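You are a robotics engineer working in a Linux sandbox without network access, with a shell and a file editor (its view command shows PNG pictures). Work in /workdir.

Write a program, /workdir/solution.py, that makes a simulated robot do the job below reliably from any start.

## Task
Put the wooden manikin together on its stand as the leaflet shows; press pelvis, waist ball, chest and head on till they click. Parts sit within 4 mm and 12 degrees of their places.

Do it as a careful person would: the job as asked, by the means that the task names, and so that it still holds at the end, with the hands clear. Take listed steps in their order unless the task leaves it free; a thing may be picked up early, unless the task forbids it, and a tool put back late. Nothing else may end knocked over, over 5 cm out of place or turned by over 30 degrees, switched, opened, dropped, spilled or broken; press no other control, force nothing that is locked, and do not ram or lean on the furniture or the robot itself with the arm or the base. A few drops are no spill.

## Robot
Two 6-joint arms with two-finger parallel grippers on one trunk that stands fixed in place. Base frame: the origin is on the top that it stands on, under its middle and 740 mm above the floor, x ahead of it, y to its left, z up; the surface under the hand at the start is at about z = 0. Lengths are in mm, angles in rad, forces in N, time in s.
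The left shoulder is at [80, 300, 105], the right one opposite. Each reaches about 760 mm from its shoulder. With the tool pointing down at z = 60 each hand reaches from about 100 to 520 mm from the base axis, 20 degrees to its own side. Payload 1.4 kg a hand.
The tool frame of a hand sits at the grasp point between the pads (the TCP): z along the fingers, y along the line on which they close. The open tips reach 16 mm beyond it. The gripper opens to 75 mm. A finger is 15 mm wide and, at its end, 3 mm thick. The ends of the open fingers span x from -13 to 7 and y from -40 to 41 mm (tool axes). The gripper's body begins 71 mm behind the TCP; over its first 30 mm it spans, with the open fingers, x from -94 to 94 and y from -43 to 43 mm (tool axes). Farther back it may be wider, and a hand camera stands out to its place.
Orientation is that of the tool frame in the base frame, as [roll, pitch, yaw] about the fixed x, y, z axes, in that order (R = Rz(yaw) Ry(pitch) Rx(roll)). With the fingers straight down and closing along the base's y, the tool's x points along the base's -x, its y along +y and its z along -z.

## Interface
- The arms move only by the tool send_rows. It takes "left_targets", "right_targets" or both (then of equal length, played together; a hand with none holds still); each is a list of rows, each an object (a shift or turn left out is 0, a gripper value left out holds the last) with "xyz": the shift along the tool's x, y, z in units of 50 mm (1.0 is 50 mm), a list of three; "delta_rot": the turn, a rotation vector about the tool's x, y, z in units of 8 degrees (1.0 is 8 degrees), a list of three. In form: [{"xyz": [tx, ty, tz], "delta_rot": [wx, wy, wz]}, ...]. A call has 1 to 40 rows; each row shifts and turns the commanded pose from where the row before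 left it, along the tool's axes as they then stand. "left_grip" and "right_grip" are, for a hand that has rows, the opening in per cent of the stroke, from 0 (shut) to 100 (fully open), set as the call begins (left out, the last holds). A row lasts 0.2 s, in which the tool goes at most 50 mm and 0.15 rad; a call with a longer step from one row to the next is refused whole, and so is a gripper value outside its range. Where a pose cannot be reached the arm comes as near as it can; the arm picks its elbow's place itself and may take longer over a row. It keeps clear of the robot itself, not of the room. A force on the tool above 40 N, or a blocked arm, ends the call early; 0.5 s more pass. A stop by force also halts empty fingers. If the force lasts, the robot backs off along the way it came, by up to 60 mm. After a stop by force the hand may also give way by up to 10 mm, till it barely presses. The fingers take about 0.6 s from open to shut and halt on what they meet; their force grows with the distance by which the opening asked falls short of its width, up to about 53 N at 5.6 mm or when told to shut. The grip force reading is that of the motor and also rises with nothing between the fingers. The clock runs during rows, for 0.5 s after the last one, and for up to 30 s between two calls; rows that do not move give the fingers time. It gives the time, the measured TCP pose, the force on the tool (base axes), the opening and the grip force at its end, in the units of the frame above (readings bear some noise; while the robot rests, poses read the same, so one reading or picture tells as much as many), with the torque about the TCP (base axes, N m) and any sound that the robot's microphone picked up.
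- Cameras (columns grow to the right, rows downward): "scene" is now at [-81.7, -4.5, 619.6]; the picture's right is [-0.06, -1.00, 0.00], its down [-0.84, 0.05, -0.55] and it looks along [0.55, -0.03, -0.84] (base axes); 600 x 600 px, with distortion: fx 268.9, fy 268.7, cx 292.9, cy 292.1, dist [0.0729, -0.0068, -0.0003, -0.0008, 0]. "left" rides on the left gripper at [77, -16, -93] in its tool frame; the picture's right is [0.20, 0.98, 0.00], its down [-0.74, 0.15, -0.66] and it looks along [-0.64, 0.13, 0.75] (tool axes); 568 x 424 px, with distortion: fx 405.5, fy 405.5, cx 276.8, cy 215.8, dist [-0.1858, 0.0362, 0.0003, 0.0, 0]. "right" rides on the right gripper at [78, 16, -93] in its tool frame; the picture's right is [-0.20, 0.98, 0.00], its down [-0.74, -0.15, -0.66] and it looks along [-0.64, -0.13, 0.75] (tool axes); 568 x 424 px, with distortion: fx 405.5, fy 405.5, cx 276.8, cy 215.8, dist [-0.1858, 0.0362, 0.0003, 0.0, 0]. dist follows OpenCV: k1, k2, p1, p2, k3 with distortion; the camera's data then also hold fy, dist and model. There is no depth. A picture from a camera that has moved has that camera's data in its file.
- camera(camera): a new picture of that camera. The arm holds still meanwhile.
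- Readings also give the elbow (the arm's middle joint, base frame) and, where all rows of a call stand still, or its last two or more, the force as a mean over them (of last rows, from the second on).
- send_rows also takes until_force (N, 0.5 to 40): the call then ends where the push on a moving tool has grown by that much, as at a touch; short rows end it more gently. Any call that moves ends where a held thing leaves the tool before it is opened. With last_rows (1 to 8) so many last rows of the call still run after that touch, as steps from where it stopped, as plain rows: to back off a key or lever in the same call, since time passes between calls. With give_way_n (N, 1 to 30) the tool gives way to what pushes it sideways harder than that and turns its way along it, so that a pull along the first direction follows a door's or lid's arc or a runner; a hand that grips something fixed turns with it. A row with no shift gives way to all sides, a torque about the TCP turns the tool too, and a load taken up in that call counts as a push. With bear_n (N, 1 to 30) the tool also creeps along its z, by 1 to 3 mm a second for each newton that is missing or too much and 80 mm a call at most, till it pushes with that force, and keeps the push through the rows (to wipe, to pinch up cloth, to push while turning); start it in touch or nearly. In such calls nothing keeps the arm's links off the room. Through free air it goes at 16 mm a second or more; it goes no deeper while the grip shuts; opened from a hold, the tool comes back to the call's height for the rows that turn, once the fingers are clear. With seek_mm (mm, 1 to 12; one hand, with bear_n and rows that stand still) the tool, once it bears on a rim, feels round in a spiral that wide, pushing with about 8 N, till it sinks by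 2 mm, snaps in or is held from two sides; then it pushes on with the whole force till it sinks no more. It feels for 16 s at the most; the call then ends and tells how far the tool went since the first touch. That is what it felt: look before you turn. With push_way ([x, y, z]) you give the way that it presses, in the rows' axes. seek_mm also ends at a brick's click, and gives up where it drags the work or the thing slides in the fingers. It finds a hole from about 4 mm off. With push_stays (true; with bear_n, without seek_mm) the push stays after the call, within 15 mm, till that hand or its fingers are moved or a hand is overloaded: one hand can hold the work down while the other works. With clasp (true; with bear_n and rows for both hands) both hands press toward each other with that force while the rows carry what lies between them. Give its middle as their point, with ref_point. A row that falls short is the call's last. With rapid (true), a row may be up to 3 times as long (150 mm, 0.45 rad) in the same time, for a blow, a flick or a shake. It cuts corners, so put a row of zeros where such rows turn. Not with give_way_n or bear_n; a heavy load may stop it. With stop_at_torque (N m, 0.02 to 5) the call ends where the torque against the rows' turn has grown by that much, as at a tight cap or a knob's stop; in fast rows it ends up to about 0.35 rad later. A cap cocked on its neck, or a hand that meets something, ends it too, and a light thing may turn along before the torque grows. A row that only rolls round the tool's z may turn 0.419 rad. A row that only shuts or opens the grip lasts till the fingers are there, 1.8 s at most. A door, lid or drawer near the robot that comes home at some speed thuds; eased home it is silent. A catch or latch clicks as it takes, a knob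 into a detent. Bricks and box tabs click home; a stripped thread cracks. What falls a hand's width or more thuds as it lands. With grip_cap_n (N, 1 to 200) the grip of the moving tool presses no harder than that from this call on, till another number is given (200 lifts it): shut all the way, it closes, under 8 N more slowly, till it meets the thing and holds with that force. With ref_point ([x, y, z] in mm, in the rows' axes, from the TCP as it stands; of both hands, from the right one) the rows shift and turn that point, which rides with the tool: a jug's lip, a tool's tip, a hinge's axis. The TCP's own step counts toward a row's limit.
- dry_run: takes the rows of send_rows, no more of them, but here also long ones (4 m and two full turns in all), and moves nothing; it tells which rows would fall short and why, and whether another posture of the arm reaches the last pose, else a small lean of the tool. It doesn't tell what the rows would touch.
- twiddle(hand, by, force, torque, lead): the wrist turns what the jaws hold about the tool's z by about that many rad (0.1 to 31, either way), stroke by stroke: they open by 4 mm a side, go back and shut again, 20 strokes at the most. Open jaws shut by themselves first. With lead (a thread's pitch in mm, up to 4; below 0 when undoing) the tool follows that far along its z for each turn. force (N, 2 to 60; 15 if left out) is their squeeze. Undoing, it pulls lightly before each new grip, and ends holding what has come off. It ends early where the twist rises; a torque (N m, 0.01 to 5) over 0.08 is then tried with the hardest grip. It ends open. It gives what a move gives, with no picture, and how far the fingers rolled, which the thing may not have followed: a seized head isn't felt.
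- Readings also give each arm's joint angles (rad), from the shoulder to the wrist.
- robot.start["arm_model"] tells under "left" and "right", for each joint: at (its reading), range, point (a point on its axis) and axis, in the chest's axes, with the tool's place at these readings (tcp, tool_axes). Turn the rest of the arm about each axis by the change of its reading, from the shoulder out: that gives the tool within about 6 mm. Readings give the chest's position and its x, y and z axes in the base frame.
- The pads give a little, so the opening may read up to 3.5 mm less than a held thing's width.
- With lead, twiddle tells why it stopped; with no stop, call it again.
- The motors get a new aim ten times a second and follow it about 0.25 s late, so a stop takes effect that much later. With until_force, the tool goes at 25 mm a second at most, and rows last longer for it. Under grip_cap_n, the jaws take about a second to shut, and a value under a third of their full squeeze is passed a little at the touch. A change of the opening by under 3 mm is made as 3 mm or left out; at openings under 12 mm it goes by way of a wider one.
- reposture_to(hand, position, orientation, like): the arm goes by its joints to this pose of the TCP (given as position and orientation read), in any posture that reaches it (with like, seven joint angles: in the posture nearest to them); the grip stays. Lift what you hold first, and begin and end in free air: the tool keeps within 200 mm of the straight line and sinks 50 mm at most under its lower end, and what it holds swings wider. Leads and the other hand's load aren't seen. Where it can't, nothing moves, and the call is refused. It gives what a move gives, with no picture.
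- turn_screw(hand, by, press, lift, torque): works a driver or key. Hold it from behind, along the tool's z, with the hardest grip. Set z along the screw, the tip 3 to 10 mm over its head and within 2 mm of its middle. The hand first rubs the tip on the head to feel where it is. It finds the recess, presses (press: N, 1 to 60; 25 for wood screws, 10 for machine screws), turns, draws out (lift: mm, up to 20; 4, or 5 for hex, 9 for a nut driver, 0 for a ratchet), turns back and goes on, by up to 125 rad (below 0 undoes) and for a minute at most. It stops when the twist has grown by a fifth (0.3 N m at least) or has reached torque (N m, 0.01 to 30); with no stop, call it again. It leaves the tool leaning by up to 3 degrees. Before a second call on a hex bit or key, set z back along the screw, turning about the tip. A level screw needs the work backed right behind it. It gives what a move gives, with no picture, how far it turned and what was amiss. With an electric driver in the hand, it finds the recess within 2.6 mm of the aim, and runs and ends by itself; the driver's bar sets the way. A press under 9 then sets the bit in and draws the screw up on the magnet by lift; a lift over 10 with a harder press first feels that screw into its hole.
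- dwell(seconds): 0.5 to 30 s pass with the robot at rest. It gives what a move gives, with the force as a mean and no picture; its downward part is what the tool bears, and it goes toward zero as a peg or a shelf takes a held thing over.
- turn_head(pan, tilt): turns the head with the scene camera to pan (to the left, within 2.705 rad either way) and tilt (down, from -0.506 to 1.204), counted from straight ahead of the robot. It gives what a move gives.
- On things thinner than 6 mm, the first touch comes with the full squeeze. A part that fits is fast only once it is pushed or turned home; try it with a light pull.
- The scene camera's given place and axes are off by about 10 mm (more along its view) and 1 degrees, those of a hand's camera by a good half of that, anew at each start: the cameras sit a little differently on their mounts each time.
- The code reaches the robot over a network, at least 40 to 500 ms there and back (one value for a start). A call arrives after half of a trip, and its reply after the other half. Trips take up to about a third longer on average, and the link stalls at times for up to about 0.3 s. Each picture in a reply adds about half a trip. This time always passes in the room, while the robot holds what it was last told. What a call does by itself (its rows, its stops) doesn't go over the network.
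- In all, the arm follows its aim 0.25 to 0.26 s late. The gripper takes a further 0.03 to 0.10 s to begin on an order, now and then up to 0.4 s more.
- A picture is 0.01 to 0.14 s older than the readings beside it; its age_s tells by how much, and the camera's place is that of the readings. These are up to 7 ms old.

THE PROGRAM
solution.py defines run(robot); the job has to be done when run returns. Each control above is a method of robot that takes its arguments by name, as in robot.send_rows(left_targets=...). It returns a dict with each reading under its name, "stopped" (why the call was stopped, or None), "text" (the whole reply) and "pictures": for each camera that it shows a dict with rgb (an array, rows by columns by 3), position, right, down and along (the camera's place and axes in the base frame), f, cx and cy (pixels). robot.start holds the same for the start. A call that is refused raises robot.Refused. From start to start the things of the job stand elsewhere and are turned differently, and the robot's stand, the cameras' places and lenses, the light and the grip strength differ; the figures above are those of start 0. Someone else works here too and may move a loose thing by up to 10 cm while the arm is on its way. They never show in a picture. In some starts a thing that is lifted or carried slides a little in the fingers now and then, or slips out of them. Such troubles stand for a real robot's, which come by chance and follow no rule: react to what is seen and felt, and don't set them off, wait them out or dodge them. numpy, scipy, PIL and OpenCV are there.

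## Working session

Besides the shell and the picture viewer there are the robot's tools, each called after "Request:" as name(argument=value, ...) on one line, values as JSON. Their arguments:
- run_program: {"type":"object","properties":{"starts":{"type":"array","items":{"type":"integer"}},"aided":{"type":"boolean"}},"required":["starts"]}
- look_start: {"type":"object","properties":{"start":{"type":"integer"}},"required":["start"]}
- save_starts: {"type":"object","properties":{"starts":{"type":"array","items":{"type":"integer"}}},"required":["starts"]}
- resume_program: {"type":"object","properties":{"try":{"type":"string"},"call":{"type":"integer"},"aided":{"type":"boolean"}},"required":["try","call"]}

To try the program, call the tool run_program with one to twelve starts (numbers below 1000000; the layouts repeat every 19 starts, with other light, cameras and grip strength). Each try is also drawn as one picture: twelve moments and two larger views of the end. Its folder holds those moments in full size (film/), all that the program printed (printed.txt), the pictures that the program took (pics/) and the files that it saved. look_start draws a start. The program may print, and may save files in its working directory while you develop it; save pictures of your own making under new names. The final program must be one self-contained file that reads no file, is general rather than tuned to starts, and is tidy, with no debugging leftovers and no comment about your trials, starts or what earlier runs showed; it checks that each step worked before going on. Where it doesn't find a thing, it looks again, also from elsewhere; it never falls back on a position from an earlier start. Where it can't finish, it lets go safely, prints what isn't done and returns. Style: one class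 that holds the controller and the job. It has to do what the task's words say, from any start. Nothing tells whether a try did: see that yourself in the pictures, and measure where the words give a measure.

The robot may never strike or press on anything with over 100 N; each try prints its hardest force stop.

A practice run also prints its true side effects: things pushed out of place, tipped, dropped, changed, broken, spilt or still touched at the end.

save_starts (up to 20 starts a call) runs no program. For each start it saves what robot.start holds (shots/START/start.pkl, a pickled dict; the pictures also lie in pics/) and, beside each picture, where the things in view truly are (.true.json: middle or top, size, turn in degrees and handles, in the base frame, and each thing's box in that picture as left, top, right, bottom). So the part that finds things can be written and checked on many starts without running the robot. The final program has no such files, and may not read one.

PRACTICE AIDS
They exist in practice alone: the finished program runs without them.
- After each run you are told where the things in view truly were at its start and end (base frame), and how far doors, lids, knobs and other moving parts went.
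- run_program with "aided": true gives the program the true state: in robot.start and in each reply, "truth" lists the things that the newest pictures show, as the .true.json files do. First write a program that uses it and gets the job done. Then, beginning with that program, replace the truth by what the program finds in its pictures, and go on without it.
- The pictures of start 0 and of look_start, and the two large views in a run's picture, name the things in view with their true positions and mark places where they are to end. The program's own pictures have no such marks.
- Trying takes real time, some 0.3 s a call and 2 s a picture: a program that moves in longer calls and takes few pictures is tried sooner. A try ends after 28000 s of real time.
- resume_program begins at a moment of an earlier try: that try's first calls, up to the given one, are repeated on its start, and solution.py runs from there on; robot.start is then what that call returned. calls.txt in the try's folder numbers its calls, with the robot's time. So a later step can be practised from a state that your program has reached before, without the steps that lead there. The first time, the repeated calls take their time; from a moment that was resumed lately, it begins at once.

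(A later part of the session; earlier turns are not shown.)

```bash
cd /workdir/dev && cat src/10_arm.py src/20_solids.py src/50_core.py
```

```text
# ---------------------------------------------------------------- the arm

SHOULDER, UPPER_ARM, FOREARM, FOREARM_BEND, WRIST = 20.0, 264.0, 252.25, 0.2401, 74.0
TCP_OFFSET = np.array([44.0, 0.0, 166.2])
JOINT_LOW = np.array([-2.583, -1.536, 0.45, -1.536, 0.035, -2.059])
JOINT_HIGH = np.array([3.019, 2.059, 3.054, 1.536, 3.107, 2.059])
JOINT_LEVERS = np.array([450.0, 450.0, 400.0, 270.0, 220.0, 140.0])
JOINT_SAG = np.radians([0, 0.04, 0.08, 0.24, 0.7, 0])             # per N m of load
JOINT_STIFFNESS = np.array([80, 80, 80, 10, 10, 10]) * 1e3       # N mm per rad
JOINT_PLAY = np.radians([0.115, 0.01, 0, 0, 0.055, 0.02])
LINK_MASSES = ((1, 1.47, (0, 0, 132)), (2, 0.98, (-30, 0, 122)), (3, 0.47, (0, 0, 37)),
               (4, 0.4, (0, 0, 10)), (5, 0.7, (-34, 0, -96)))

# An arm's errors: its camera's shift and turn on the mount, the joints' zeros, its foot's shift and lean.
ERROR_SPREAD = np.r_[4, 4, 8, [0.012] * 3, [0.03] * 6, [7] * 3, 0.005, 0.015]
ERROR_COUNT = len(ERROR_SPREAD)


def arm_foot(hand):
    return np.array([60.0, 300.0 * SIDE[hand], 105.0])


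def link_poses(hand, joints):
    """The poses of the six links; the last is the tool's."""
    q, side = np.moveaxis(np.asarray(joints, float), -1, 0), SIDE[hand]
    steps = ((about(2, -side * q[0]), arm_foot(hand)),
             (about(1, q[1]), (SHOULDER, 0, 0)),
             (about(1, q[2]), (0, 0, UPPER_ARM)),
             (about(1, q[3]), (-FOREARM * np.sin(FOREARM_BEND), 0, FOREARM * np.cos(FOREARM_BEND))),
             (about(0, -side * (q[4] - np.pi / 2)), (0, 0, WRIST)),
             (about(2, -side * q[5]), (0, 0, 0)))
    poses = [np.eye(4)]
    for rotation, position in steps:
        poses.append(poses[-1] @ make_pose(rotation, position))
    return poses[1:-1] + [poses[-1] @ shift(TCP_OFFSET)]


def joint_axes(hand, links):
    """Each joint's direction and a point on it."""
    side = SIDE[hand]
    ways = [links[i][..., :3, axis] * sign
            for i, (axis, sign) in enumerate(((2, -side), (1, 1), (1, 1), (1, 1), (0, -side), (2, -side)))]
    return np.stack(ways, -2), np.stack([links[i][..., :3, 3] for i in (0, 1, 2, 3, 4, 4)], -2)


def solve_joints(hand, pose):
    """The joint angles that give a tool pose; nan where it is too far."""
    rotation, side = pose[..., :3, :3], SIDE[hand]
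    wrist = pose[..., :3, 3] - rotation @ TCP_OFFSET - arm_foot(hand)
    heading = np.arctan2(wrist[..., 1], wrist[..., 0])
    local = about(2, -heading) @ rotation
    pitch = (np.arctan2(local[..., 0, 2], local[..., 2, 2]) + 0.8) % (2 * np.pi) - 0.8
    swing = np.arcsin(np.clip(-local[..., 1, 2], -1, 1))
    out = np.hypot(wrist[..., 0], wrist[..., 1]) - SHOULDER - WRIST * np.sin(pitch)
    up = wrist[..., 2] - WRIST * np.cos(pitch)
    cosine = (out ** 2 + up ** 2 - UPPER_ARM ** 2 - FOREARM ** 2) / (2 * UPPER_ARM * FOREARM)
    bend = np.arccos(np.where(np.abs(cosine) <= 1, cosine, np.nan))
    lean = np.arctan2(out, up) - np.arctan2(FOREARM * np.sin(bend), UPPER_ARM + FOREARM * np.cos(bend))
    rest = about(0, -swing) @ about(1, -pitch) @ local
    roll = np.arctan2(rest[..., 1, 0], rest[..., 0, 0])
    elbow = bend + FOREARM_BEND
    return np.stack([-side * heading, lean, elbow, pitch - lean - elbow, np.pi / 2 - side * swing, -side * roll], -1)


def joint_room(joints):
    """How far the joint nearest to its end is from it; negative where the pose is out of reach."""
    return np.nan_to_num(np.minimum(joints - JOINT_LOW, JOINT_HIGH - joints).min(-1), nan=-1.0)


def sag(hand, joints):
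    """How far the joints give under the arm's own weight."""
    links = link_poses(hand, joints)
    ways, points = joint_axes(hand, links)
    torque = 0.0
    for link, mass, middle in LINK_MASSES:
        lever = (links[link] @ np.r_[middle, 1])[..., None, :3] - points
        torque = torque + (np.cross(lever, UP * -9.81e-3 * mass) * ways).sum(-1) * (np.arange(6) <= link)
    return JOINT_SAG * torque


def foot_error(hand, errors):
    return make_pose(turn(np.r_[errors[15:], 0]), arm_foot(hand) + errors[12:15]) @ shift(-arm_foot(hand))


def true_links(hand, joints, play, errors):
    """Where the links truly are at these joint readings."""
    angles = joints + errors[6:12] + sag(hand, joints) - JOINT_PLAY * play
    foot = foot_error(hand, errors)
    return [foot @ link for link in link_poses(hand, angles)]


def true_camera(hand, joints, play, errors, mount):
    """Where the hand's camera truly is, and how that changes with each of the arm's errors."""
    links = true_links(hand, joints, play, errors)
    pose = links[-1] @ mount @ make_pose(turn(errors[3:6]), errors[:3])
    ways, points = joint_axes(hand, links)
    change = np.zeros((6, ERROR_COUNT))
    change[:3, :3] = change[3:, 3:6] = pose[:3, :3]
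    change[:, 6:12] = np.r_[np.cross(ways, pose[:3, 3] - points).T, ways.T]
    change[:3, 12:15] = np.eye(3)
    change[:, 15:] = np.r_[-cross_matrix(pose[:3, 3] - arm_foot(hand)), np.eye(3)][:, :2]
    return pose, change


def joint_span(a, b):
    """About how far the hand goes between two sets of joint angles."""
    return np.linalg.norm((a - b) * JOINT_LEVERS, axis=-1)


def connect(start, goal, is_free, chance):
    """Joint angles from start to goal with free straight lines between them, by a random tree from each; or None."""
    if is_free(start, goal):
        return [start, goal]
    trees = [[[start]], [[goal]]]
    for attempt in range(300):
        mine, theirs = trees[attempt % 2], trees[1 - attempt % 2]
        sample = mine[0][0] + (goal - start) * chance.uniform(-0.3, 0.3) * (attempt > 5)
        sample[1] -= chance.uniform(0.1, 0.6)
        sample = np.clip(sample + chance.normal(0, min(0.01 * attempt, 0.5), 6), JOINT_LOW + 0.12, JOINT_HIGH - 0.12)
        branch = min(mine, key=lambda way: joint_span(way[-1], sample))
        if is_free(branch[-1], sample):
            mine.append(branch + [sample])
            for other in sorted(theirs, key=lambda way: joint_span(way[-1], sample))[:2]:
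                if is_free(sample, other[-1]):
                    return tighten((mine[-1] + other[::-1])[::-1 if attempt % 2 else 1], is_free, chance)
    return None


def tighten(path, is_free, chance):
    """The path with its corners drawn in as far as it stays free."""
    for _ in range(30):
        if len(path) > 2:
            k = chance.integers(1, len(path) - 1)
            before, corner, after = path[k - 1:k + 2]
            drawn = corner + ((before + after) / 2 - corner) * chance.uniform(0, 1) * (chance.random(6) < 0.6)
            if len(path) > 3 and is_free(before, after):
                del path[k]
            elif is_free(before, drawn) and is_free(drawn, after):
                path[k] = drawn
    return path


# ---------------------------------------------------------------- solids

def solid(points, stuff=None):
    """The convex hull of some points. Its outline is looked for in pictures only if it has a stuff."""
    points = np.asarray(points, float)
    hull = ConvexHull(points)
    points = points[hull.vertices]
    middle = (points.min(0) + points.max(0)) / 2
    return Record(points=points, planes=np.unique(hull.equations.round(5), axis=0), stuff=stuff,
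                  middle=middle, radius=np.linalg.norm(points - middle, axis=1).max())


def block(xs, ys, zs, stuff=None):
    return solid(list(product(xs, ys, zs)), stuff)


def loft(rows, stuff=None, at=(0, 0, 0), power=2.0, corners=32):
    """A solid round about z, from rows of (z, radius) or (z, half depth, half width); a higher power is squarer."""
    angles = np.arange(corners) * 2 * np.pi / corners
    ring = np.c_[np.cos(angles), np.sin(angles)]
    ring *= (1 + (np.pi / corners) ** 2 / 3) / np.linalg.norm(ring, power, axis=1, keepdims=True)
    return solid(np.concatenate([np.c_[ring * row[1:], np.full(corners, row[0])] for row in rows]) + at, stuff)


def ball(middle, radius, low, high, stuff, at=(0, 0, 0)):
    """A ball on the z axis, cut flat at two heights."""
    angles = np.linspace(*np.arcsin(np.clip((np.array([low, high]) - middle) / radius, -0.99, 0.99)), 9)
    return loft(np.c_[middle + radius * np.sin(angles), radius * np.cos(angles)], stuff, at, corners=24)


def skin(pieces, spacing):
    """Points about that far apart all over some solids."""
    found = []
    for piece in pieces:
        corners = piece.points[ConvexHull(piece.points).simplices]
        steps = int(np.linalg.norm(corners - np.roll(corners, 1, 1), axis=2).max() / spacing * 2) + 1
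        shares = np.array([(i, j, steps - i - j) for i in range(steps + 1) for j in range(steps + 1 - i)]) / steps
        found.append((shares @ corners).reshape(-1, 3))
    found = np.concatenate(found)
    return found[np.unique(np.round(found / spacing), axis=0, return_index=True)[1]]


def as_balls(points, radius):
    return np.c_[points, np.full(len(points), radius)]


def bundle(pieces, margins):
    """Solids, each grown by a margin, in the form that distance_to takes."""
    planes = [piece.planes - [0, 0, 0, margin] for piece, margin in zip(pieces, margins)]
    return np.concatenate(planes).astype(np.float32), np.cumsum([0] + [len(p) for p in planes[:-1]])


def distance_to(bundled, points):
    planes, starts = bundled
    return np.maximum.reduceat(planes[:, :3] @ points.astype(np.float32).T + planes[:, 3:], starts).min(0)


# ---------------------------------------------------------------- the hand

def finger_piece(rows):
    """A piece of the finger on the tool's +y side, from rows of (z, lowest x, highest x, thickness)."""
    return solid([(x, y, z) for z, low, high, thick in rows for x in (low, high) for y in (0, thick)])


FINGER = [finger_piece([(16, -6, 6, 3), (-12, -32, 7, 7)]),
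          finger_piece([(-12, -32, 7, 7), (-32, -50, 8, 15), (-65, -50, 9, 27)]),
          finger_piece([(-32, -50, -49, 15), (-52, -95, -49, 22), (-65, -95, -49, 27)])]
PALM = [block((-96, 9), (-43, 43), (-63, -88)),
        loft([(-88, 31), (-190, 31)], at=(-44, 0, 0), corners=8),
        block((-96, -60), (-25, 25), (-88, -114)),
        block((-116, -10), (-36, 36), (-138, -202)),
        solid([(x, y + dy, z + dz) for x, y, z in ((-14, 8, -122), (85, 16, -110))
               for dy in (-6, 6) for dz in (-7, 7)]),
        block((70, 103), (2, 32), (-92, -124))]
FINGER_BUNDLE = bundle(FINGER, (0, 1, 3))
PALM_BUNDLE = bundle(PALM, [5] * len(PALM))
FINGER_CORNERS = np.concatenate([piece.points for piece in FINGER])
PALM_CORNERS = np.concatenate([piece.points for piece in PALM])
HAND_MIDDLE, HAND_HALF = np.array([[-7.0], [0.0], [-95.0]]), np.array([[115.0], [68.0], [112.0]])
OPEN_GAP, LEAST_GAP, AMPLE_ROOM = 75.0, 13.0, 12.0
ARM_BALLS = ([(1, (0, 0, z), 55) for z in (110, 160, 210, 264)]
             + [(2, (-60, 0, z), 48) for z in (40, 90, 140, 190, 245)] + [(3, (0, 0, 40), 46), (3, (0, 0, 74), 46)])


def hand_distance(hand, points, gap):
    """How far points given in the tool frame are from the hand."""
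    x, y, z = points.T
    return np.minimum(distance_to(FINGER_BUNDLE, np.c_[x, np.abs(y) - gap / 2, z]),
                      distance_to(PALM_BUNDLE, np.c_[x, -SIDE[hand] * y, z]))


def hand_room(hand, tool, gap, balls):
    """How far the hand is from some rows of (x, y, z, radius), as long as that is not ample."""
    local = tool[:3, :3].T @ (balls[:, :3] - tool[:3, 3]).T
    near = (np.abs(local - HAND_MIDDLE) - HAND_HALF).max(0) < balls[:, 3] + AMPLE_ROOM
    return (hand_distance(hand, local[:, near].T, gap) - balls[near, 3]).min(initial=AMPLE_ROOM)


def hand_corners(hand, tools, gaps):
    """The corners of the fingers and those of the rest of the hand, for each tool pose."""
    finger = FINGER_CORNERS + np.multiply.outer(gaps, [(0, 0.5, 0)])
    return (carry(tools, np.concatenate([finger, finger * (1, -1, 1)], -2)),
            carry(tools, PALM_CORNERS * (1, -SIDE[hand], 1)))


def arm_balls(links):
    """The middles of balls that cover the arm's links, and their radii."""
    middles = np.stack([(links[link] @ np.r_[place, 1])[..., :3] for link, place, _ in ARM_BALLS], -2)
    return middles, np.array([radius for _, _, radius in ARM_BALLS], float)


# ---------------------------------------------------------------- the controller and the job

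ROW_SHIFT, ROW_TURN, MOST_ROWS = 50.0, np.radians(8), 40
PARK = np.radians([-25, -35, 115, 45, 90, 0])
SURVEY = {"left": np.radians([[13, -34, 106, 80, 106, -76], [52, 18, 74, 75, 131, -106], [64, 21, 63, 80, 120, -55],
                              [42, 33, 40, 70, 108, 10], [45, 6, 77, 68, 49, 56], [38, 4, 87, 78, 36, 65],
                              [36, -6, 88, 63, 48, 86], [51, 7, 86, 46, 31, 75], [25, -30, 109, 80, 76, 103],
                              [11, -9, 85, 80, 31, 80], [-12, -4, 88, 78, 34, 89], [23, -1, 123, -29, 41, 82]]),
          "right": np.radians([[4, -22, 116, 77, 32, 63], [-3, -31, 107, 65, 30, 92], [-4, -31, 107, 75, 62, 75],
                               [43, -18, 91, 78, 88, 104], [44, 5, 89, 62, 50, 87], [19, 16, 77, 61, 39, 101],
                               [37, -7, 124, -19, 115, 82], [53, 5, 77, 80, 110, -58], [34, 23, 52, 76, 95, -46],
                               [-4, -18, 105, 65, 102, -105], [11, -27, 107, 80, 103, -106],
                               [5, -40, 119, 80, 117, -100], [42, -2, 118, -6, 142, -78]])}
UNSEEN_HEIGHT = 190.0
MAST = np.array([(0, 0, z, 45) for z in range(0, 640, 40)], float)
TRAVEL_MARGIN, CRUISING_HEIGHT = 8.0, 110.0
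FOUND, STILL_THERE, CERTAIN = 0.48, 0.33, 0.62                    # shares of a thing's outline
# How far a view may be from where the joint readings put it.
FIXED_VIEW, SURVEY_VIEW, LOOSE_VIEW = np.repeat([(0.05, 0.0002), (0.25, 0.0008), (1.2, 0.004)], 3, axis=1)
KIT_LOW, KIT_HIGH = np.array([40.0, -540.0]), np.array([620.0, 440.0])
GRIP_FORCE, PRESS_FORCES = 30.0, (4, 7, 10, 13, 16, 20, 24, 28, 32)
PICK_SPARE, PLACE_SPARE = 15.0, 7.0                              # how much wider than a part the fingers open
STANDOFF, LIFT, HOVER = 40.0, 30.0, 3.5
DETOUR_COST, MOST_MOVES = 1.5, 90

Setback = RuntimeError


class ManikinBuilder:
    def __init__(self, robot):
        self.robot = robot
        self.reading = robot.start
        self.chance = np.random.default_rng(0)
        self.arms = {hand: Record(errors=np.zeros(ERROR_COUNT), play=np.zeros(6), trim=np.zeros(3), aim=self.read_pose(hand),
                                  mount=None, held=None, grasp=None, width=0.0, placing=False) for hand in HANDS}
        self.things, self.seats, self.furniture = [], make_seats(), MAST
        self.figure = None                  # the stand with the parts that are on it
        self.clues = []                     # places at which to look for missing things
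        self.clicked = False

    # ------------------------------------------------------------ readings

    def read_pose(self, hand):
        rotation = Rotation.from_euler("xyz", self.reading[hand + "_orientation"]).as_matrix()
        return make_pose(rotation, self.reading[hand + "_position"])

    def joints(self, hand):
        return solve_joints(hand, self.read_pose(hand))

    def gap(self, hand):
        return float(self.reading[hand + "_finger_gap"])

    def links(self, hand, joints, play=0.0):
        return true_links(hand, joints, play, self.arms[hand].errors)

    def tool(self, hand):
        """Where the tool truly is."""
        return self.links(hand, self.joints(hand), self.arms[hand].play)[-1]

    def joints_for(self, hand, pose):
        """The joint readings at which the tool truly has a pose, or each of several."""
        errors = self.arms[hand].errors
        angles = solve_joints(hand, inverse(foot_error(hand, errors)) @ pose)
        return angles - errors[6:12] - sag(hand, angles)

    # ------------------------------------------------------------ moving

    def send(self, hand, aims, rest=0, **options):
        """Takes the commanded pose through some poses. A move that is cut short is a setback."""
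        arm = self.arms[hand]
        aims = list(aims)
        aims += [aims[-1] if aims else arm.aim] * rest
        for first in range(0, len(aims), MOST_ROWS):
            batch = aims[first:first + MOST_ROWS]
            steps = [inverse(a) @ b for a, b in zip([arm.aim] + batch, batch)]
            rows = [{"xyz": (step[:3, 3] / ROW_SHIFT).tolist(),
                     "delta_rot": (turn_vector(step[:3, :3]) / ROW_TURN).tolist()} for step in steps]
            before = self.joints(hand)
            self.reading = self.robot.send_rows(**{hand + "_targets": rows}, **options)
            arm.play = np.clip(arm.play + np.nan_to_num(self.joints(hand) - before) / 0.003, -1, 1)
            arm.aim = batch[-1]
            self.clicked |= any(sound in str(self.reading.get("heard")) for sound in ("snap", "click"))
            self.log_move(hand, len(rows), options)  #D
            if self.reading["stopped"] or "out of reach" in self.reading["text"]:
                arm.aim, arm.trim = self.read_pose(hand), np.zeros(3)
                raise Setback(f"the {hand} arm stopped: {self.reading['stopped'] or 'out of reach'}")

    def grip(self, hand, gap, **options):
        """Opens the fingers to a gap, or shuts them."""
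        gap = min(gap, OPEN_GAP)
        if not gap or abs(gap - self.gap(hand)) > 2.5:
            self.send(hand, [], 1, **{hand + "_grip": float(100 * gap / OPEN_GAP)}, **options)

    def glide(self, hand, pose, step=10.0, rest=0):
        """Takes the tool straight to a pose."""
        arm = self.arms[hand]
        joints = self.joints_for(hand, pose)
        if joint_room(joints) < 0:
            raise Setback(f"the {hand} arm does not reach")
        way = deviation(shift(arm.trim) @ link_poses(hand, joints)[-1], arm.aim)
        count = int(max(np.linalg.norm(way[:3]), 170 * np.linalg.norm(way[3:])) / step) + 1
        self.send(hand, [nudge(arm.aim, way * share) for share in np.arange(1, count + 1) / count], rest)

    def settle(self, hand, pose, within, step=10.0):
        """Glides to a pose and trims the command till the soft joints have truly got there."""
        for _ in range(3):
            self.glide(hand, pose, step, rest=1)
            miss = deviation(pose, self.tool(hand))[:3]
            if np.linalg.norm(miss * (1, 1, 0.45)) < within:
                break
            self.arms[hand].trim = self.arms[hand].trim + np.clip(0.7 * miss, -3, 3)

    def ease(self, hand, way, stir=0.0):
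        """Shifts the command slowly. With a radius to stir by it circles on the way, so that what touches slides."""
        count = max(int(np.linalg.norm(way) / 1.2) + 1, int(4 * stir))
        shares = np.arange(1, count + 1) / count
        circles = about(2, np.arange(count) * 1.3 + self.chance.uniform(0, 7))[..., 0]
        ways = np.outer(shares, way) + circles * stir * np.sqrt(np.sin(np.pi * shares).clip(0))[:, None]
        self.send(hand, shift(ways) @ self.arms[hand].aim, 1)

    def follow(self, hand, path, step=28.0, rest=0):
        """Goes along straight lines between joint readings."""
        arm = self.arms[hand]
        arm.trim = np.zeros(3)
        last, aims = solve_joints(hand, arm.aim), []
        for joints in path:
            fine = link_poses(hand, np.linspace(last, joints, 21))[-1]
            rates = [(np.linalg.norm(way[:3]) / step, np.linalg.norm(way[3:]) / (step * 0.0045))
                     for way in map(deviation, fine[1:], fine[:-1])]
            aims += list(link_poses(hand, np.linspace(last, joints, int(20 * np.max(rates)) + 2)[1:])[-1])
            last = joints
        self.send(hand, aims, rest)
        if len(aims) > 3:
            lately = self.joints(hand) - solve_joints(hand, aims[-3])
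            arm.play = np.where(np.abs(lately) > 0.012, np.sign(lately), arm.play)

    def travel(self, hand, joints, rest=0):
        """Goes to some joint readings round all that is in the way, the other arm going aside if need be."""
        path = self.find_path(hand, self.joints(hand), joints)
        aside = None if path else self.find_path(OTHER[hand], self.joints(OTHER[hand]), PARK)
        if aside:
            self.follow(OTHER[hand], aside)
            path = self.find_path(hand, self.joints(hand), joints)
        if not path:
            raise Setback(f"the {hand} arm finds no clear way")
        self.follow(hand, path, rest=rest)

    # ------------------------------------------------------------ keeping clear

    def obstacles(self, *without):
        """The furniture and the things that no hand holds, as rows of (x, y, z, radius)."""
        return np.concatenate([self.furniture] + [as_balls(carry(thing.pose, thing.kind.skin), 0.5) for thing in self.things
                                                  if thing.pose is not None and thing not in without
                                                  and not self.holder(thing)])

    def arm_cover(self, hand, joints=None):
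        """An arm with its load, as rows of (x, y, z, radius)."""
        links = self.links(hand, self.joints(hand) if joints is None else joints)
        middles, radii = arm_balls(links)
        corners = np.concatenate([*hand_corners(hand, links[-1], self.gap(hand)), carry(links[-1], self.load(hand))])
        return np.r_[np.c_[middles, radii + 15], [np.r_[arm_foot(hand) - UP * 30, 90]], as_balls(corners, 30)]

    def holder(self, thing):
        return next((hand for hand, arm in self.arms.items() if arm.held is thing), None)

    def load(self, hand):
        """Points on what a hand holds, in the tool's frame."""
        arm = self.arms[hand]
        return np.zeros((0, 3)) if arm.held is None else carry(arm.grasp, arm.held.kind.rough_skin)

    def floor(self, points, grow=4.0):
        """The height of what things rest on under each point, with the board taken as somewhat larger."""
        if self.figure is None:
            return np.full(points.shape[:-1], UNSEEN_HEIGHT)
        off_board = np.abs((points[..., :2] - self.board[:2, 3]) @ self.board[:2, :2]) - BOARD_HALF
        return np.where(np.maximum(off_board[..., 0], off_board[..., 1]) < grow, BOARD_TOP, 0.0)

    def headroom(self, hand, tools, gaps, load=np.zeros((0, 3))):
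        """For each tool pose, how high hand and load are over the table."""
        fingers, palm = hand_corners(hand, tools, gaps)
        points = np.concatenate([fingers, palm - UP * 7, carry(tools, load)], -2)
        return (points[..., 2] - self.floor(points)).min(-1)

    def clearance(self, hand, joints, gaps, balls, load=np.zeros((0, 3))):
        """For each row of joint readings, how far arm, hand and load are from some balls."""
        links = self.links(hand, joints)
        room = np.array([hand_room(hand, tool, gap, balls) for tool, gap in zip(links[-1], np.broadcast_to(gaps, len(joints)))])
        room = np.minimum(room, (inverse(links[0]) @ links[4])[:, 0, 3] - 50)
        middles, radii = arm_balls(links)
        coarse = balls[np.unique(np.round(balls[:, :3] / 16) @ (1, 1e3, 1e6), return_index=True)[1]]
        for middle, radius in zip(middles.transpose(1, 0, 2), radii):
            room = np.minimum(room, (cdist(middle, coarse[:, :3]) - coarse[:, 3]).min(1) - radius - 8)
        if len(load):
            distance, nearest = cKDTree(balls[:, :3]).query(carry(links[-1], load))
            room = np.minimum(room, (distance - balls[nearest, 3]).min(1))
        return room

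    def find_path(self, hand, start, goal):
        """A list of joint readings that rises, crosses over the loose things and sinks to the goal, or None."""
        balls = np.r_[self.obstacles(), self.arm_cover(OTHER[hand])]
        gap, load = self.gap(hand), self.load(hand)

        def room(joints):
            return np.minimum(self.clearance(hand, joints, gap, balls, load),
                              self.headroom(hand, self.links(hand, joints)[-1], gap, load) - level)

        def is_free(a, b):
            line = np.linspace(a, b, int(joint_span(a, b) / 9) + 2)
            needed = np.minimum(TRAVEL_MARGIN, (margins + 0.1 * joint_span(line[:, None], ends)).min(1))
            return all((room(line[k::4]) >= needed[k::4]).all() for k in range(min(4, len(line))))

        level, ends = 0.0, np.array([start, goal])
        margins, raised, heights = room(ends) - 1, [], []
        if margins[1] < -1:
            return None
        for end in ends:
            tool = self.links(hand, end)[-1]
            height = self.headroom(hand, tool, gap, load)
            for rise in np.linspace(max(CRUISING_HEIGHT - height, 0) if self.figure else 0, 0, 4):
                joints = self.joints_for(hand, shift(UP * rise) @ tool) if rise else end
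                if not rise or joint_room(joints) > 0.05 and is_free(end, joints):
                    break
            raised.append(joints)
            heights.append(height + rise)
        level, ends = max(min(*heights, CRUISING_HEIGHT) - 30, 0), np.array(raised)
        margins = np.minimum(room(ends) - 1, TRAVEL_MARGIN)
        between = connect(*ends, is_free, self.chance)
        return between and [joints for joints, last in zip([*between, goal], [start, *between])
                            if joints is goal or joint_span(joints, last) > 1]
```

```bash
cd /workdir/dev && cat src/60_seeing.py
```

```text
    # ------------------------------------------------------------ seeing

    def shoot(self, hand, spread=FIXED_VIEW):
        """A new view from a hand's camera."""
        for holder, arm in self.arms.items():
            if arm.held:
                arm.held.pose = self.tool(holder) @ arm.grasp
        view = self.make_view(hand, self.robot.camera(camera=hand)["pictures"][hand], spread)
        if self.arms[hand].mount is not None:
            view.pose = view.prior = self.expected_camera(view)[0]
            self.develop(view)
        return view

    def make_view(self, hand, picture, spread):
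        rgb, filled = straighten(picture)
        axes = Rotation.from_matrix(np.array([picture[way] for way in ("right", "down", "along")]).T).as_matrix()
        given, other = make_pose(axes, picture["position"]), OTHER[hand]
        return Record(hand=hand, rgb=rgb, filled=filled, given=given, pose=given, prior=given, spread=spread,
                      play=self.arms[hand].play, read_tool=self.read_pose(hand), gap=self.gap(hand),
                      other_hand=hand_screens(other, self.tool(other), self.gap(other), PALM))

    def develop(self, view):
        """Adds the maps that outlines are looked for in, and marks what the hand itself leaves open."""
        rgb = view.rgb.astype(np.float32) / self.arms[view.hand].white
        view.tones = np.dstack([cv2.GaussianBlur(rgb, (0, 0), 0.7) @ TONE_MIX.T, woodiness(rgb)])
        view.usable = cv2.erode(view.filled.astype(np.float32), np.ones((7, 7)))
        own_hand = hand_screens(view.hand, inverse(self.mount(view.hand)), view.gap)
        view.open = view.usable * (1 - covered_by(np.eye(4), [row[:2] for row in own_hand], 4))

    def mount(self, hand):
        """Where the camera truly is in the tool's frame."""
        arm = self.arms[hand]
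        return arm.mount @ make_pose(turn(arm.errors[3:6]), arm.errors[:3])

    def expected_camera(self, view):
        arm = self.arms[view.hand]
        joints = solve_joints(view.hand, view.given @ inverse(arm.mount))
        return true_camera(view.hand, joints, view.play, arm.errors, arm.mount)

    def screens(self, view):
        """All that may hide something in a view."""
        rows = hand_screens(view.hand, view.pose @ inverse(self.mount(view.hand)), view.gap) + view.other_hand
        return gather_screens(rows + [(piece, thing.pose, 0.7, thing) for thing in self.things
                                      if thing.pose is not None for piece in thing.kind.pieces])

    def camera_equations(self, views, tracks, tolerance):
        """What the joint readings say about the views' poses. With tracks, the arms' errors are found anew."""
        if tracks is None:
            weight = np.concatenate([view.spread for view in views]) ** -2.0
            return np.diag(weight), -weight * np.concatenate([deviation(view.pose, view.prior) for view in views])
        expected = [self.expected_camera(view) for view in views]
        change = np.concatenate([np.kron([view.hand == hand for hand in HANDS], by_errors)
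                                 for view, (_, by_errors) in zip(views, expected)])
        off = np.concatenate([deviation(view.pose, pose) for view, (pose, _) in zip(views, expected)])
        off += change @ np.concatenate([self.arms[hand].errors for hand in HANDS])
        gain = np.tile(ERROR_SPREAD, 2)[:, None] ** 2 * change.T
        weight = np.linalg.inv(np.diag(np.tile(SURVEY_VIEW, len(views)) ** 2) + change @ gain)
        for hand, errors in zip(HANDS, (gain @ weight @ off).reshape(2, -1)):
            self.arms[hand].errors = errors
        firmness, pull, miss = track_equations(np.array([view.pose for view in views]), tracks, tolerance)
        self.last_cal = miss, off @ weight @ off / len(off)  #D
        return firmness + weight, -pull - weight @ off

    def fit(self, views, things, reaches, tracks=None):
        """Moves things and views from where they are expected till the outlines lie on the pictures' edges.

        There is a round for each reach (in pixels). Afterwards a thing's support tells what share of its
        outline was found.
        """
        for moving in [*things, *views]:
            moving.pose = moving.prior
        first = 6 * len(things)
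        size = first + 6 * len(views)
        screens, edges = [self.screens(view) for view in views if things], {}
        for number, reach in enumerate(reaches):
            terms = []
            for (i, view), (j, thing) in product(enumerate(views), enumerate(things)):
                if number == 0 or reach != reaches[number - 1] and (i, j) in edges:
                    edges[i, j] = visible_edges(view, thing, screens[i], max(EDGE_SPACING, reach))
                    if len(edges[i, j].points) < 4:
                        del edges[i, j]
                if (i, j) in edges:
                    terms.append((np.r_[6 * j:6 * j + 6, first + 6 * i:first + 6 * i + 6],
                                  measure_edges(view, thing, edges[i, j], reach), edges[i, j]))
            known, drawn = np.zeros((size, size)), np.zeros(size)
            known[first:, first:], drawn[first:] = self.camera_equations(views, tracks, 0.6 * reach)
            for j, thing in enumerate(things):
                known[6 * j:6 * j + 6, 6 * j:6 * j + 6] = thing.firmness
                drawn[6 * j:6 * j + 6] = -thing.firmness @ deviation(thing.pose, thing.prior)
            step = np.zeros(size)
            for _ in range(3):
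                firmness, pull = known.copy(), drawn.copy()
                for place, change, edge in terms:
                    left = (edge.miss - change @ step[place]) / (0.7 * reach)
                    weight = edge.sure / (1 + left ** 2) ** 2 / max(0.8, 0.6 * reach) ** 2
                    firmness[np.ix_(place, place)] += change.T * weight @ change
                    pull[place] += change.T @ (weight * edge.miss)
                step = np.linalg.solve(firmness, pull)
            for moving, part in zip([*things, *views], step.reshape(-1, 6)):
                moving.pose = nudge(moving.pose, part)
        for j, thing in enumerate(things):
            mine = [edge for (_, k), edge in edges.items() if k == j]
            thing.seen = sum(len(edge.miss) for edge in mine)
            found = sum((edge.sure * np.exp(-0.5 * (edge.miss / 1.2) ** 2)).sum() for edge in mine)
            thing.support = found / (thing.seen + 10)
        for view in views if tracks else ():
            view.prior = view.pose

    def refit(self, views, things, guesses):
        """Fits things with the first of them starting from each of some poses in turn, and keeps the best outcome."""
        outcomes = []
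        for guess in guesses:
            things[0].prior = guess
            self.fit(views, things, [10, 6, 4, 2.5, 1.5, 1.5])
            outcomes.append((things[0].support + 0.03 * (not outcomes), [vars(each).copy() for each in things + views]))
            if things[0].support > CERTAIN:
                break
        if len(outcomes)>1: log('    guesses',np.array([o[0] for o in outcomes]))  #D
        for each, state in zip(things + views, max(outcomes, key=lambda outcome: outcome[0])[1]):
            vars(each).update(state)

    def recheck(self, views, thing):
        """Fits a resting thing anew, and counts it as missing if the views show that it is gone."""
        pose = thing.pose
        if pose[2, 2] > 0.997:
            pose = upright(pose, pose[2, 3])
        expect(thing, (1.8, 1.0, 0.015 if pose[2, 2] > 0.997 else 0.05, 0.1), pose)
        self.refit(views, [thing], [pose, *shift(about(2, np.arange(6) * np.pi / 3)[..., 0] * 7) @ pose])
        log('recheck',thing.kind.name,deviation(thing.pose,pose)*[1,1,1,57,57,57],thing.support,thing.seen); self.snap('re',views[:2],[thing])  #D
        if thing.seen < 25:
            thing.pose = pose
        elif thing.support < STILL_THERE:
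            self.lose(thing)

    def lose(self, thing):
        self.clues.insert(0, middle_of(thing) * (1, 1, 0))
        thing.pose = None

    # ------------------------------------------------------------ finding the kit

    def survey(self):
        """Views of the table and the leaflet from high above, with each hand in turn."""
        views = []
        for hand in HANDS:
            for joints in SURVEY[hand]:
                with suppress(Setback):
                    self.travel(hand, joints, rest=3)
                    views.append(self.shoot(hand))
            self.travel(hand, PARK)
        return views

    def calibrate(self, views):
        """Finds the errors of both arms and cameras from the spots that the views share. Gives those spots."""
        for hand, arm in self.arms.items():
            mine = [view for view in views if view.hand == hand]
            mounts = np.array([inverse(view.read_tool) @ view.given for view in mine])
            arm.mount = make_pose(Rotation.from_matrix(mounts[:, :3, :3]).mean().as_matrix(), mounts[:, :3, 3].mean(0))
            arm.white = white_of(mine)
        tracks = feature_tracks(views)
        self.fit(views, [], [100] * 3 + [30] * 2 + [12] * 2 + [5] * 2 + [2.5] * 2 + [1.5] * 3, tracks)
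        for view in views:
            self.develop(view)
        log('calib',len(tracks.view),self.last_cal)  #D
        return tracks

    def find_kit(self, views, tracks):
        """Finds the posts with the hanging arms and the stand, and levels the calibration by them."""
        xs, ys, masks = np.arange(150, 600, 4.0), np.arange(-520, 440, 4.0), [view.open for view in views]
        columns = wood_volume(views, masks, make_grid(xs, ys, np.arange(30, 135, 10.0))).mean(2)
        best = 0.0
        for yaw in np.arange(-0.3, 0.31, 0.02):
            offsets = np.outer([229, -229, 256, -256], about(2, yaw)[:2, 1]) / 4
            both = sum(np.sqrt(ndimage.shift(columns, -offset, order=1) + 0.01) for offset in offsets)
            if both.max() > best:
                i, j = np.unravel_index(both.argmax(), both.shape)
                best, between = both.max(), make_pose(about(2, yaw), (xs[i], ys[j], BOARD_TOP))
        posts = [make_thing(POST, between @ make_pose(about(2, half), (0, y, 0))) for y, half in ((229, 0), (-229, np.pi))]
        hanging = [make_thing(ARM, post.pose @ shift(UP * POST.height)) for post in posts]
        stand = make_thing(STAND, make_pose(between[:3, :3], find_disc(views, carry(between, (-90, 0, 0)))))
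        self.things = [stand, *posts, *hanging]
        self.fit(views, [expect(thing, (10, 10, 0.03, 0.05)) for thing in self.things], [12, 12, 8, 8, 5, 3, 2])
        log('kit',[(t.kind.name,t.pose[:3,3],round(t.support,2)) for t in self.things])  #D
        for thing in (stand, *posts):
            expect(thing, (20, 0.1, 0.001, 0.1), upright(thing.pose, BOARD_TOP))
        for thing in hanging:
            expect(thing, (20, 20, 0.1, 0.1))
        self.fit(views, self.things, [4, 3, 3, 2, 1.5, 1.5], tracks)
        log('kit',self.last_cal,[(t.kind.name,t.pose[:3,3],round(t.support,2)) for t in self.things])  #D
        for hand in HANDS: log(self.arms[hand].errors*np.r_[1,1,1,[57.3]*9,1,1,1,57.3,57.3])  #D
        if min(thing.support for thing in self.things) < STILL_THERE:
            raise Setback("the stand and the posts are not made out")
        self.figure = stand
        left, right = (post.pose[:2, 3] for post in posts)
        self.board = make_pose(about(2, np.arctan2(*((left - right) * (-1, 1)))), (*(left + right) / 2, 0)) @ shift((35, -5, 0))

    def furnish(self):
        """Covers the mast, the leaflet, the board's pins and whatever may stand to the sides of the kit with balls."""
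        y, z = np.mgrid[-LEAFLET_HALF:LEAFLET_HALF + 1:20, 0:LEAFLET_TOP:16].reshape(2, -1)
        balls = [as_balls(np.c_[LEAFLET_FOOT + LEAFLET_LEAN * z + 12, y, z], 18),
                 as_balls(np.pad(BOARD_PINS, (0, 1))[:-1] + UP * (BOARD_TOP + 3), 2)]
        ys = np.concatenate([carry(inverse(self.board) @ thing.pose, thing.kind.rough_skin)[:, 1] for thing in self.things
                             if thing.pose is not None])
        for side, (beyond, radius) in product((1, -1), ((22, 22), (52, 22), (70, 40), (125, 40), (180, 40))):
            edge, x = max(BOARD_HALF[1] + 50, (side * ys).max() + 3), np.arange(-280, 120, 0.8 * radius)
            balls.append(as_balls(np.c_[x, 0 * x + side * (edge + beyond), 0 * x + radius], radius))
        balls = np.concatenate(balls)
        self.furniture = np.r_[MAST, np.c_[carry(self.board, balls[:, :3]), balls[:, 3]]]

    def missing(self):
        return [thing for thing in self.things if thing.pose is None]

    def find_loose(self, views, low, high):
        """Looks for the missing things between two corners on the table.

        Gives the places of the wood that could not be made out.
        """
        grid = make_grid(*(np.arange(a, b, VOXEL) for a, b in zip((*low, 1), (*high, 90))))
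        x, y, z = np.moveaxis(carry(inverse(self.board).astype(np.float32), grid).astype(np.float32), -1, 0)
        alive = (z > self.floor(grid[:, :, :1]) + 2) & ((np.abs(y) > LEAFLET_HALF) | (x < LEAFLET_FOOT + LEAFLET_LEAN * z - 12))
        volume, masks = np.zeros(alive.shape, np.float32), [view.open for view in views]
        unclear, explained = [], [thing for thing in self.things if thing.pose is not None]
        untried = np.ones(alive.shape[:2])
        while self.missing() and len(unclear) < 10:
            if explained:
                placed = [(piece, thing.pose) for thing in explained for piece in thing.kind.pieces if piece.stuff != "black"]
                masks = [mask * (1 - covered_by(view.prior, placed, 3)) for view, mask in zip(views, masks)]
                volume[alive] = wood_volume(views, masks, grid[alive])
                alive, explained = volume > 0.1, []
            mass = ndimage.gaussian_filter(np.maximum(volume - 0.4, 0).sum(2), 2) * untried
            if mass.max() < 0.3:
                break
            spot = grid[np.unravel_index(mass.argmax(), mass.shape)][0]
            best = self.best_fit(nearest_views(views, spot + UP * 20, 7), self.guess_poses(volume, grid[0, 0, 0], spot))
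            log('  blob',spot[:2],float(mass.max()),best.kind.name,float(best.support),best.seen)  #D
            if best.support > FOUND:
                explained = [next(thing for thing in self.missing() if thing.kind is best.kind)]
                explained[0].pose = best.pose
            else:
                untried *= np.linalg.norm(grid[:, :, 0] - spot, axis=-1) > 20
                unclear.append(spot)
        return unclear

    def search(self):
        """Takes new views round the next clue and looks in them for the missing things."""
        spot, views = self.clues.pop(0), []
        for _ in range(6):
            with suppress(Setback):
                hand, joints = self.plan_viewing(spot + UP * 20, views)
                self.travel(hand, joints, rest=3)
                views.append(self.shoot(hand, LOOSE_VIEW))
        log('search',spot,len(views)); self.keep_survey(views,f"search{_LOG['calls']}")  #D
        if len(views) < 3:
            return
        if self.figure.pose is None:
            return self.find_figure(views, spot)
        for thing in self.things:
            if thing.kind.rests and thing.pose is not None and np.linalg.norm(thing.pose[:3, 3] - spot) < 130 and not self.holder(thing):
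                self.recheck(views, thing)
        unclear = self.find_loose(views, spot[:2] - 140, spot[:2] + 140)
        self.clues[:0] = [place for place in unclear if np.linalg.norm(place - spot) > 50][:1]

    def find_figure(self, views, near):
        figure = expect(self.figure, (4, 0.5, 0.003, 0.15), shift(find_disc(views, near)))
        self.refit(views, [figure], figure.pose @ make_pose(about(2, np.radians([0, 15, -15, 30, -30, 50, -50, 70, -70]))))
        log('figure',figure.pose[:3,3],figure.support)  #D
        if figure.support < STILL_THERE:
            figure.pose = None

    def best_fit(self, views, guesses):
        """Of some things that are guessed to rest at about the same place, the one that fits best."""
        def evidence(thing):
            points = carry(thing.pose, thing.kind.rough_skin)
            sunk, afloat = -(points[:, 2] - self.floor(points, -4)).min(), (points[:, 2] - self.floor(points)).min()
            thing.support -= 0.05 * max(sunk - 2, afloat - 4, 0)
            return (thing.support - 0.35) * np.sqrt(thing.seen)

        for thing in guesses:
            self.fit(views, [expect(thing, (5, 2, 0.1, 0.3))], [8, 5, 3])
        guesses = sorted(guesses, key=evidence)[-4:]
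        for thing in guesses:
            self.fit(views, [expect(thing, (5, 3, 0.2, 0.3))], [5, 3, 2, 1.5])
        return max(guesses, key=evidence)

    def guess_poses(self, volume, origin, spot):
        """Things of the missing kinds in the resting poses near a spot that best fill a volume of wood."""
        places = spot + np.c_[np.mgrid[-7:8, -7:8].reshape(2, -1).T * VOXEL, np.zeros(225)]
        places[:, 2] = self.floor(places, 0)
        guesses = []
        for kind in {thing.kind.name: thing.kind for thing in self.missing()}.values():
            core = kind.core[::len(kind.core) // 120 + 1]
            for rest in kind.rests:
                stands = rest[2, 2] > 0.99
                count = 1 if stands and kind.symmetry == 0 else 24
                scored = []
                for yaw in np.arange(count // 2 if stands and kind.symmetry == 2 else count) * 2 * np.pi / count:
                    rotation = about(2, yaw) @ rest
                    offset = -np.r_[(core @ rotation.T)[:, :2].mean(0), (kind.points @ rotation[2]).min()]
                    cells = (places[:, None] + core @ rotation.T + offset - origin) / VOXEL
                    filling = ndimage.map_coordinates(volume, cells.transpose(2, 0, 1), order=0).mean(1)
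                    scored.append((filling.max(), yaw, make_pose(rotation, places[filling.argmax()] + offset)))
                scored.sort(key=lambda row: -row[0])
                turned = [row for row in scored if np.cos(row[1] - scored[0][1]) < 0.3]
                guesses += [((filling - 0.3) * len(kind.core) ** 0.3, make_thing(kind, pose))
                            for filling, _, pose in scored[:1] + turned[:1]]
        return [thing for _, thing in sorted(guesses, key=lambda row: -row[0])[:12]]
```

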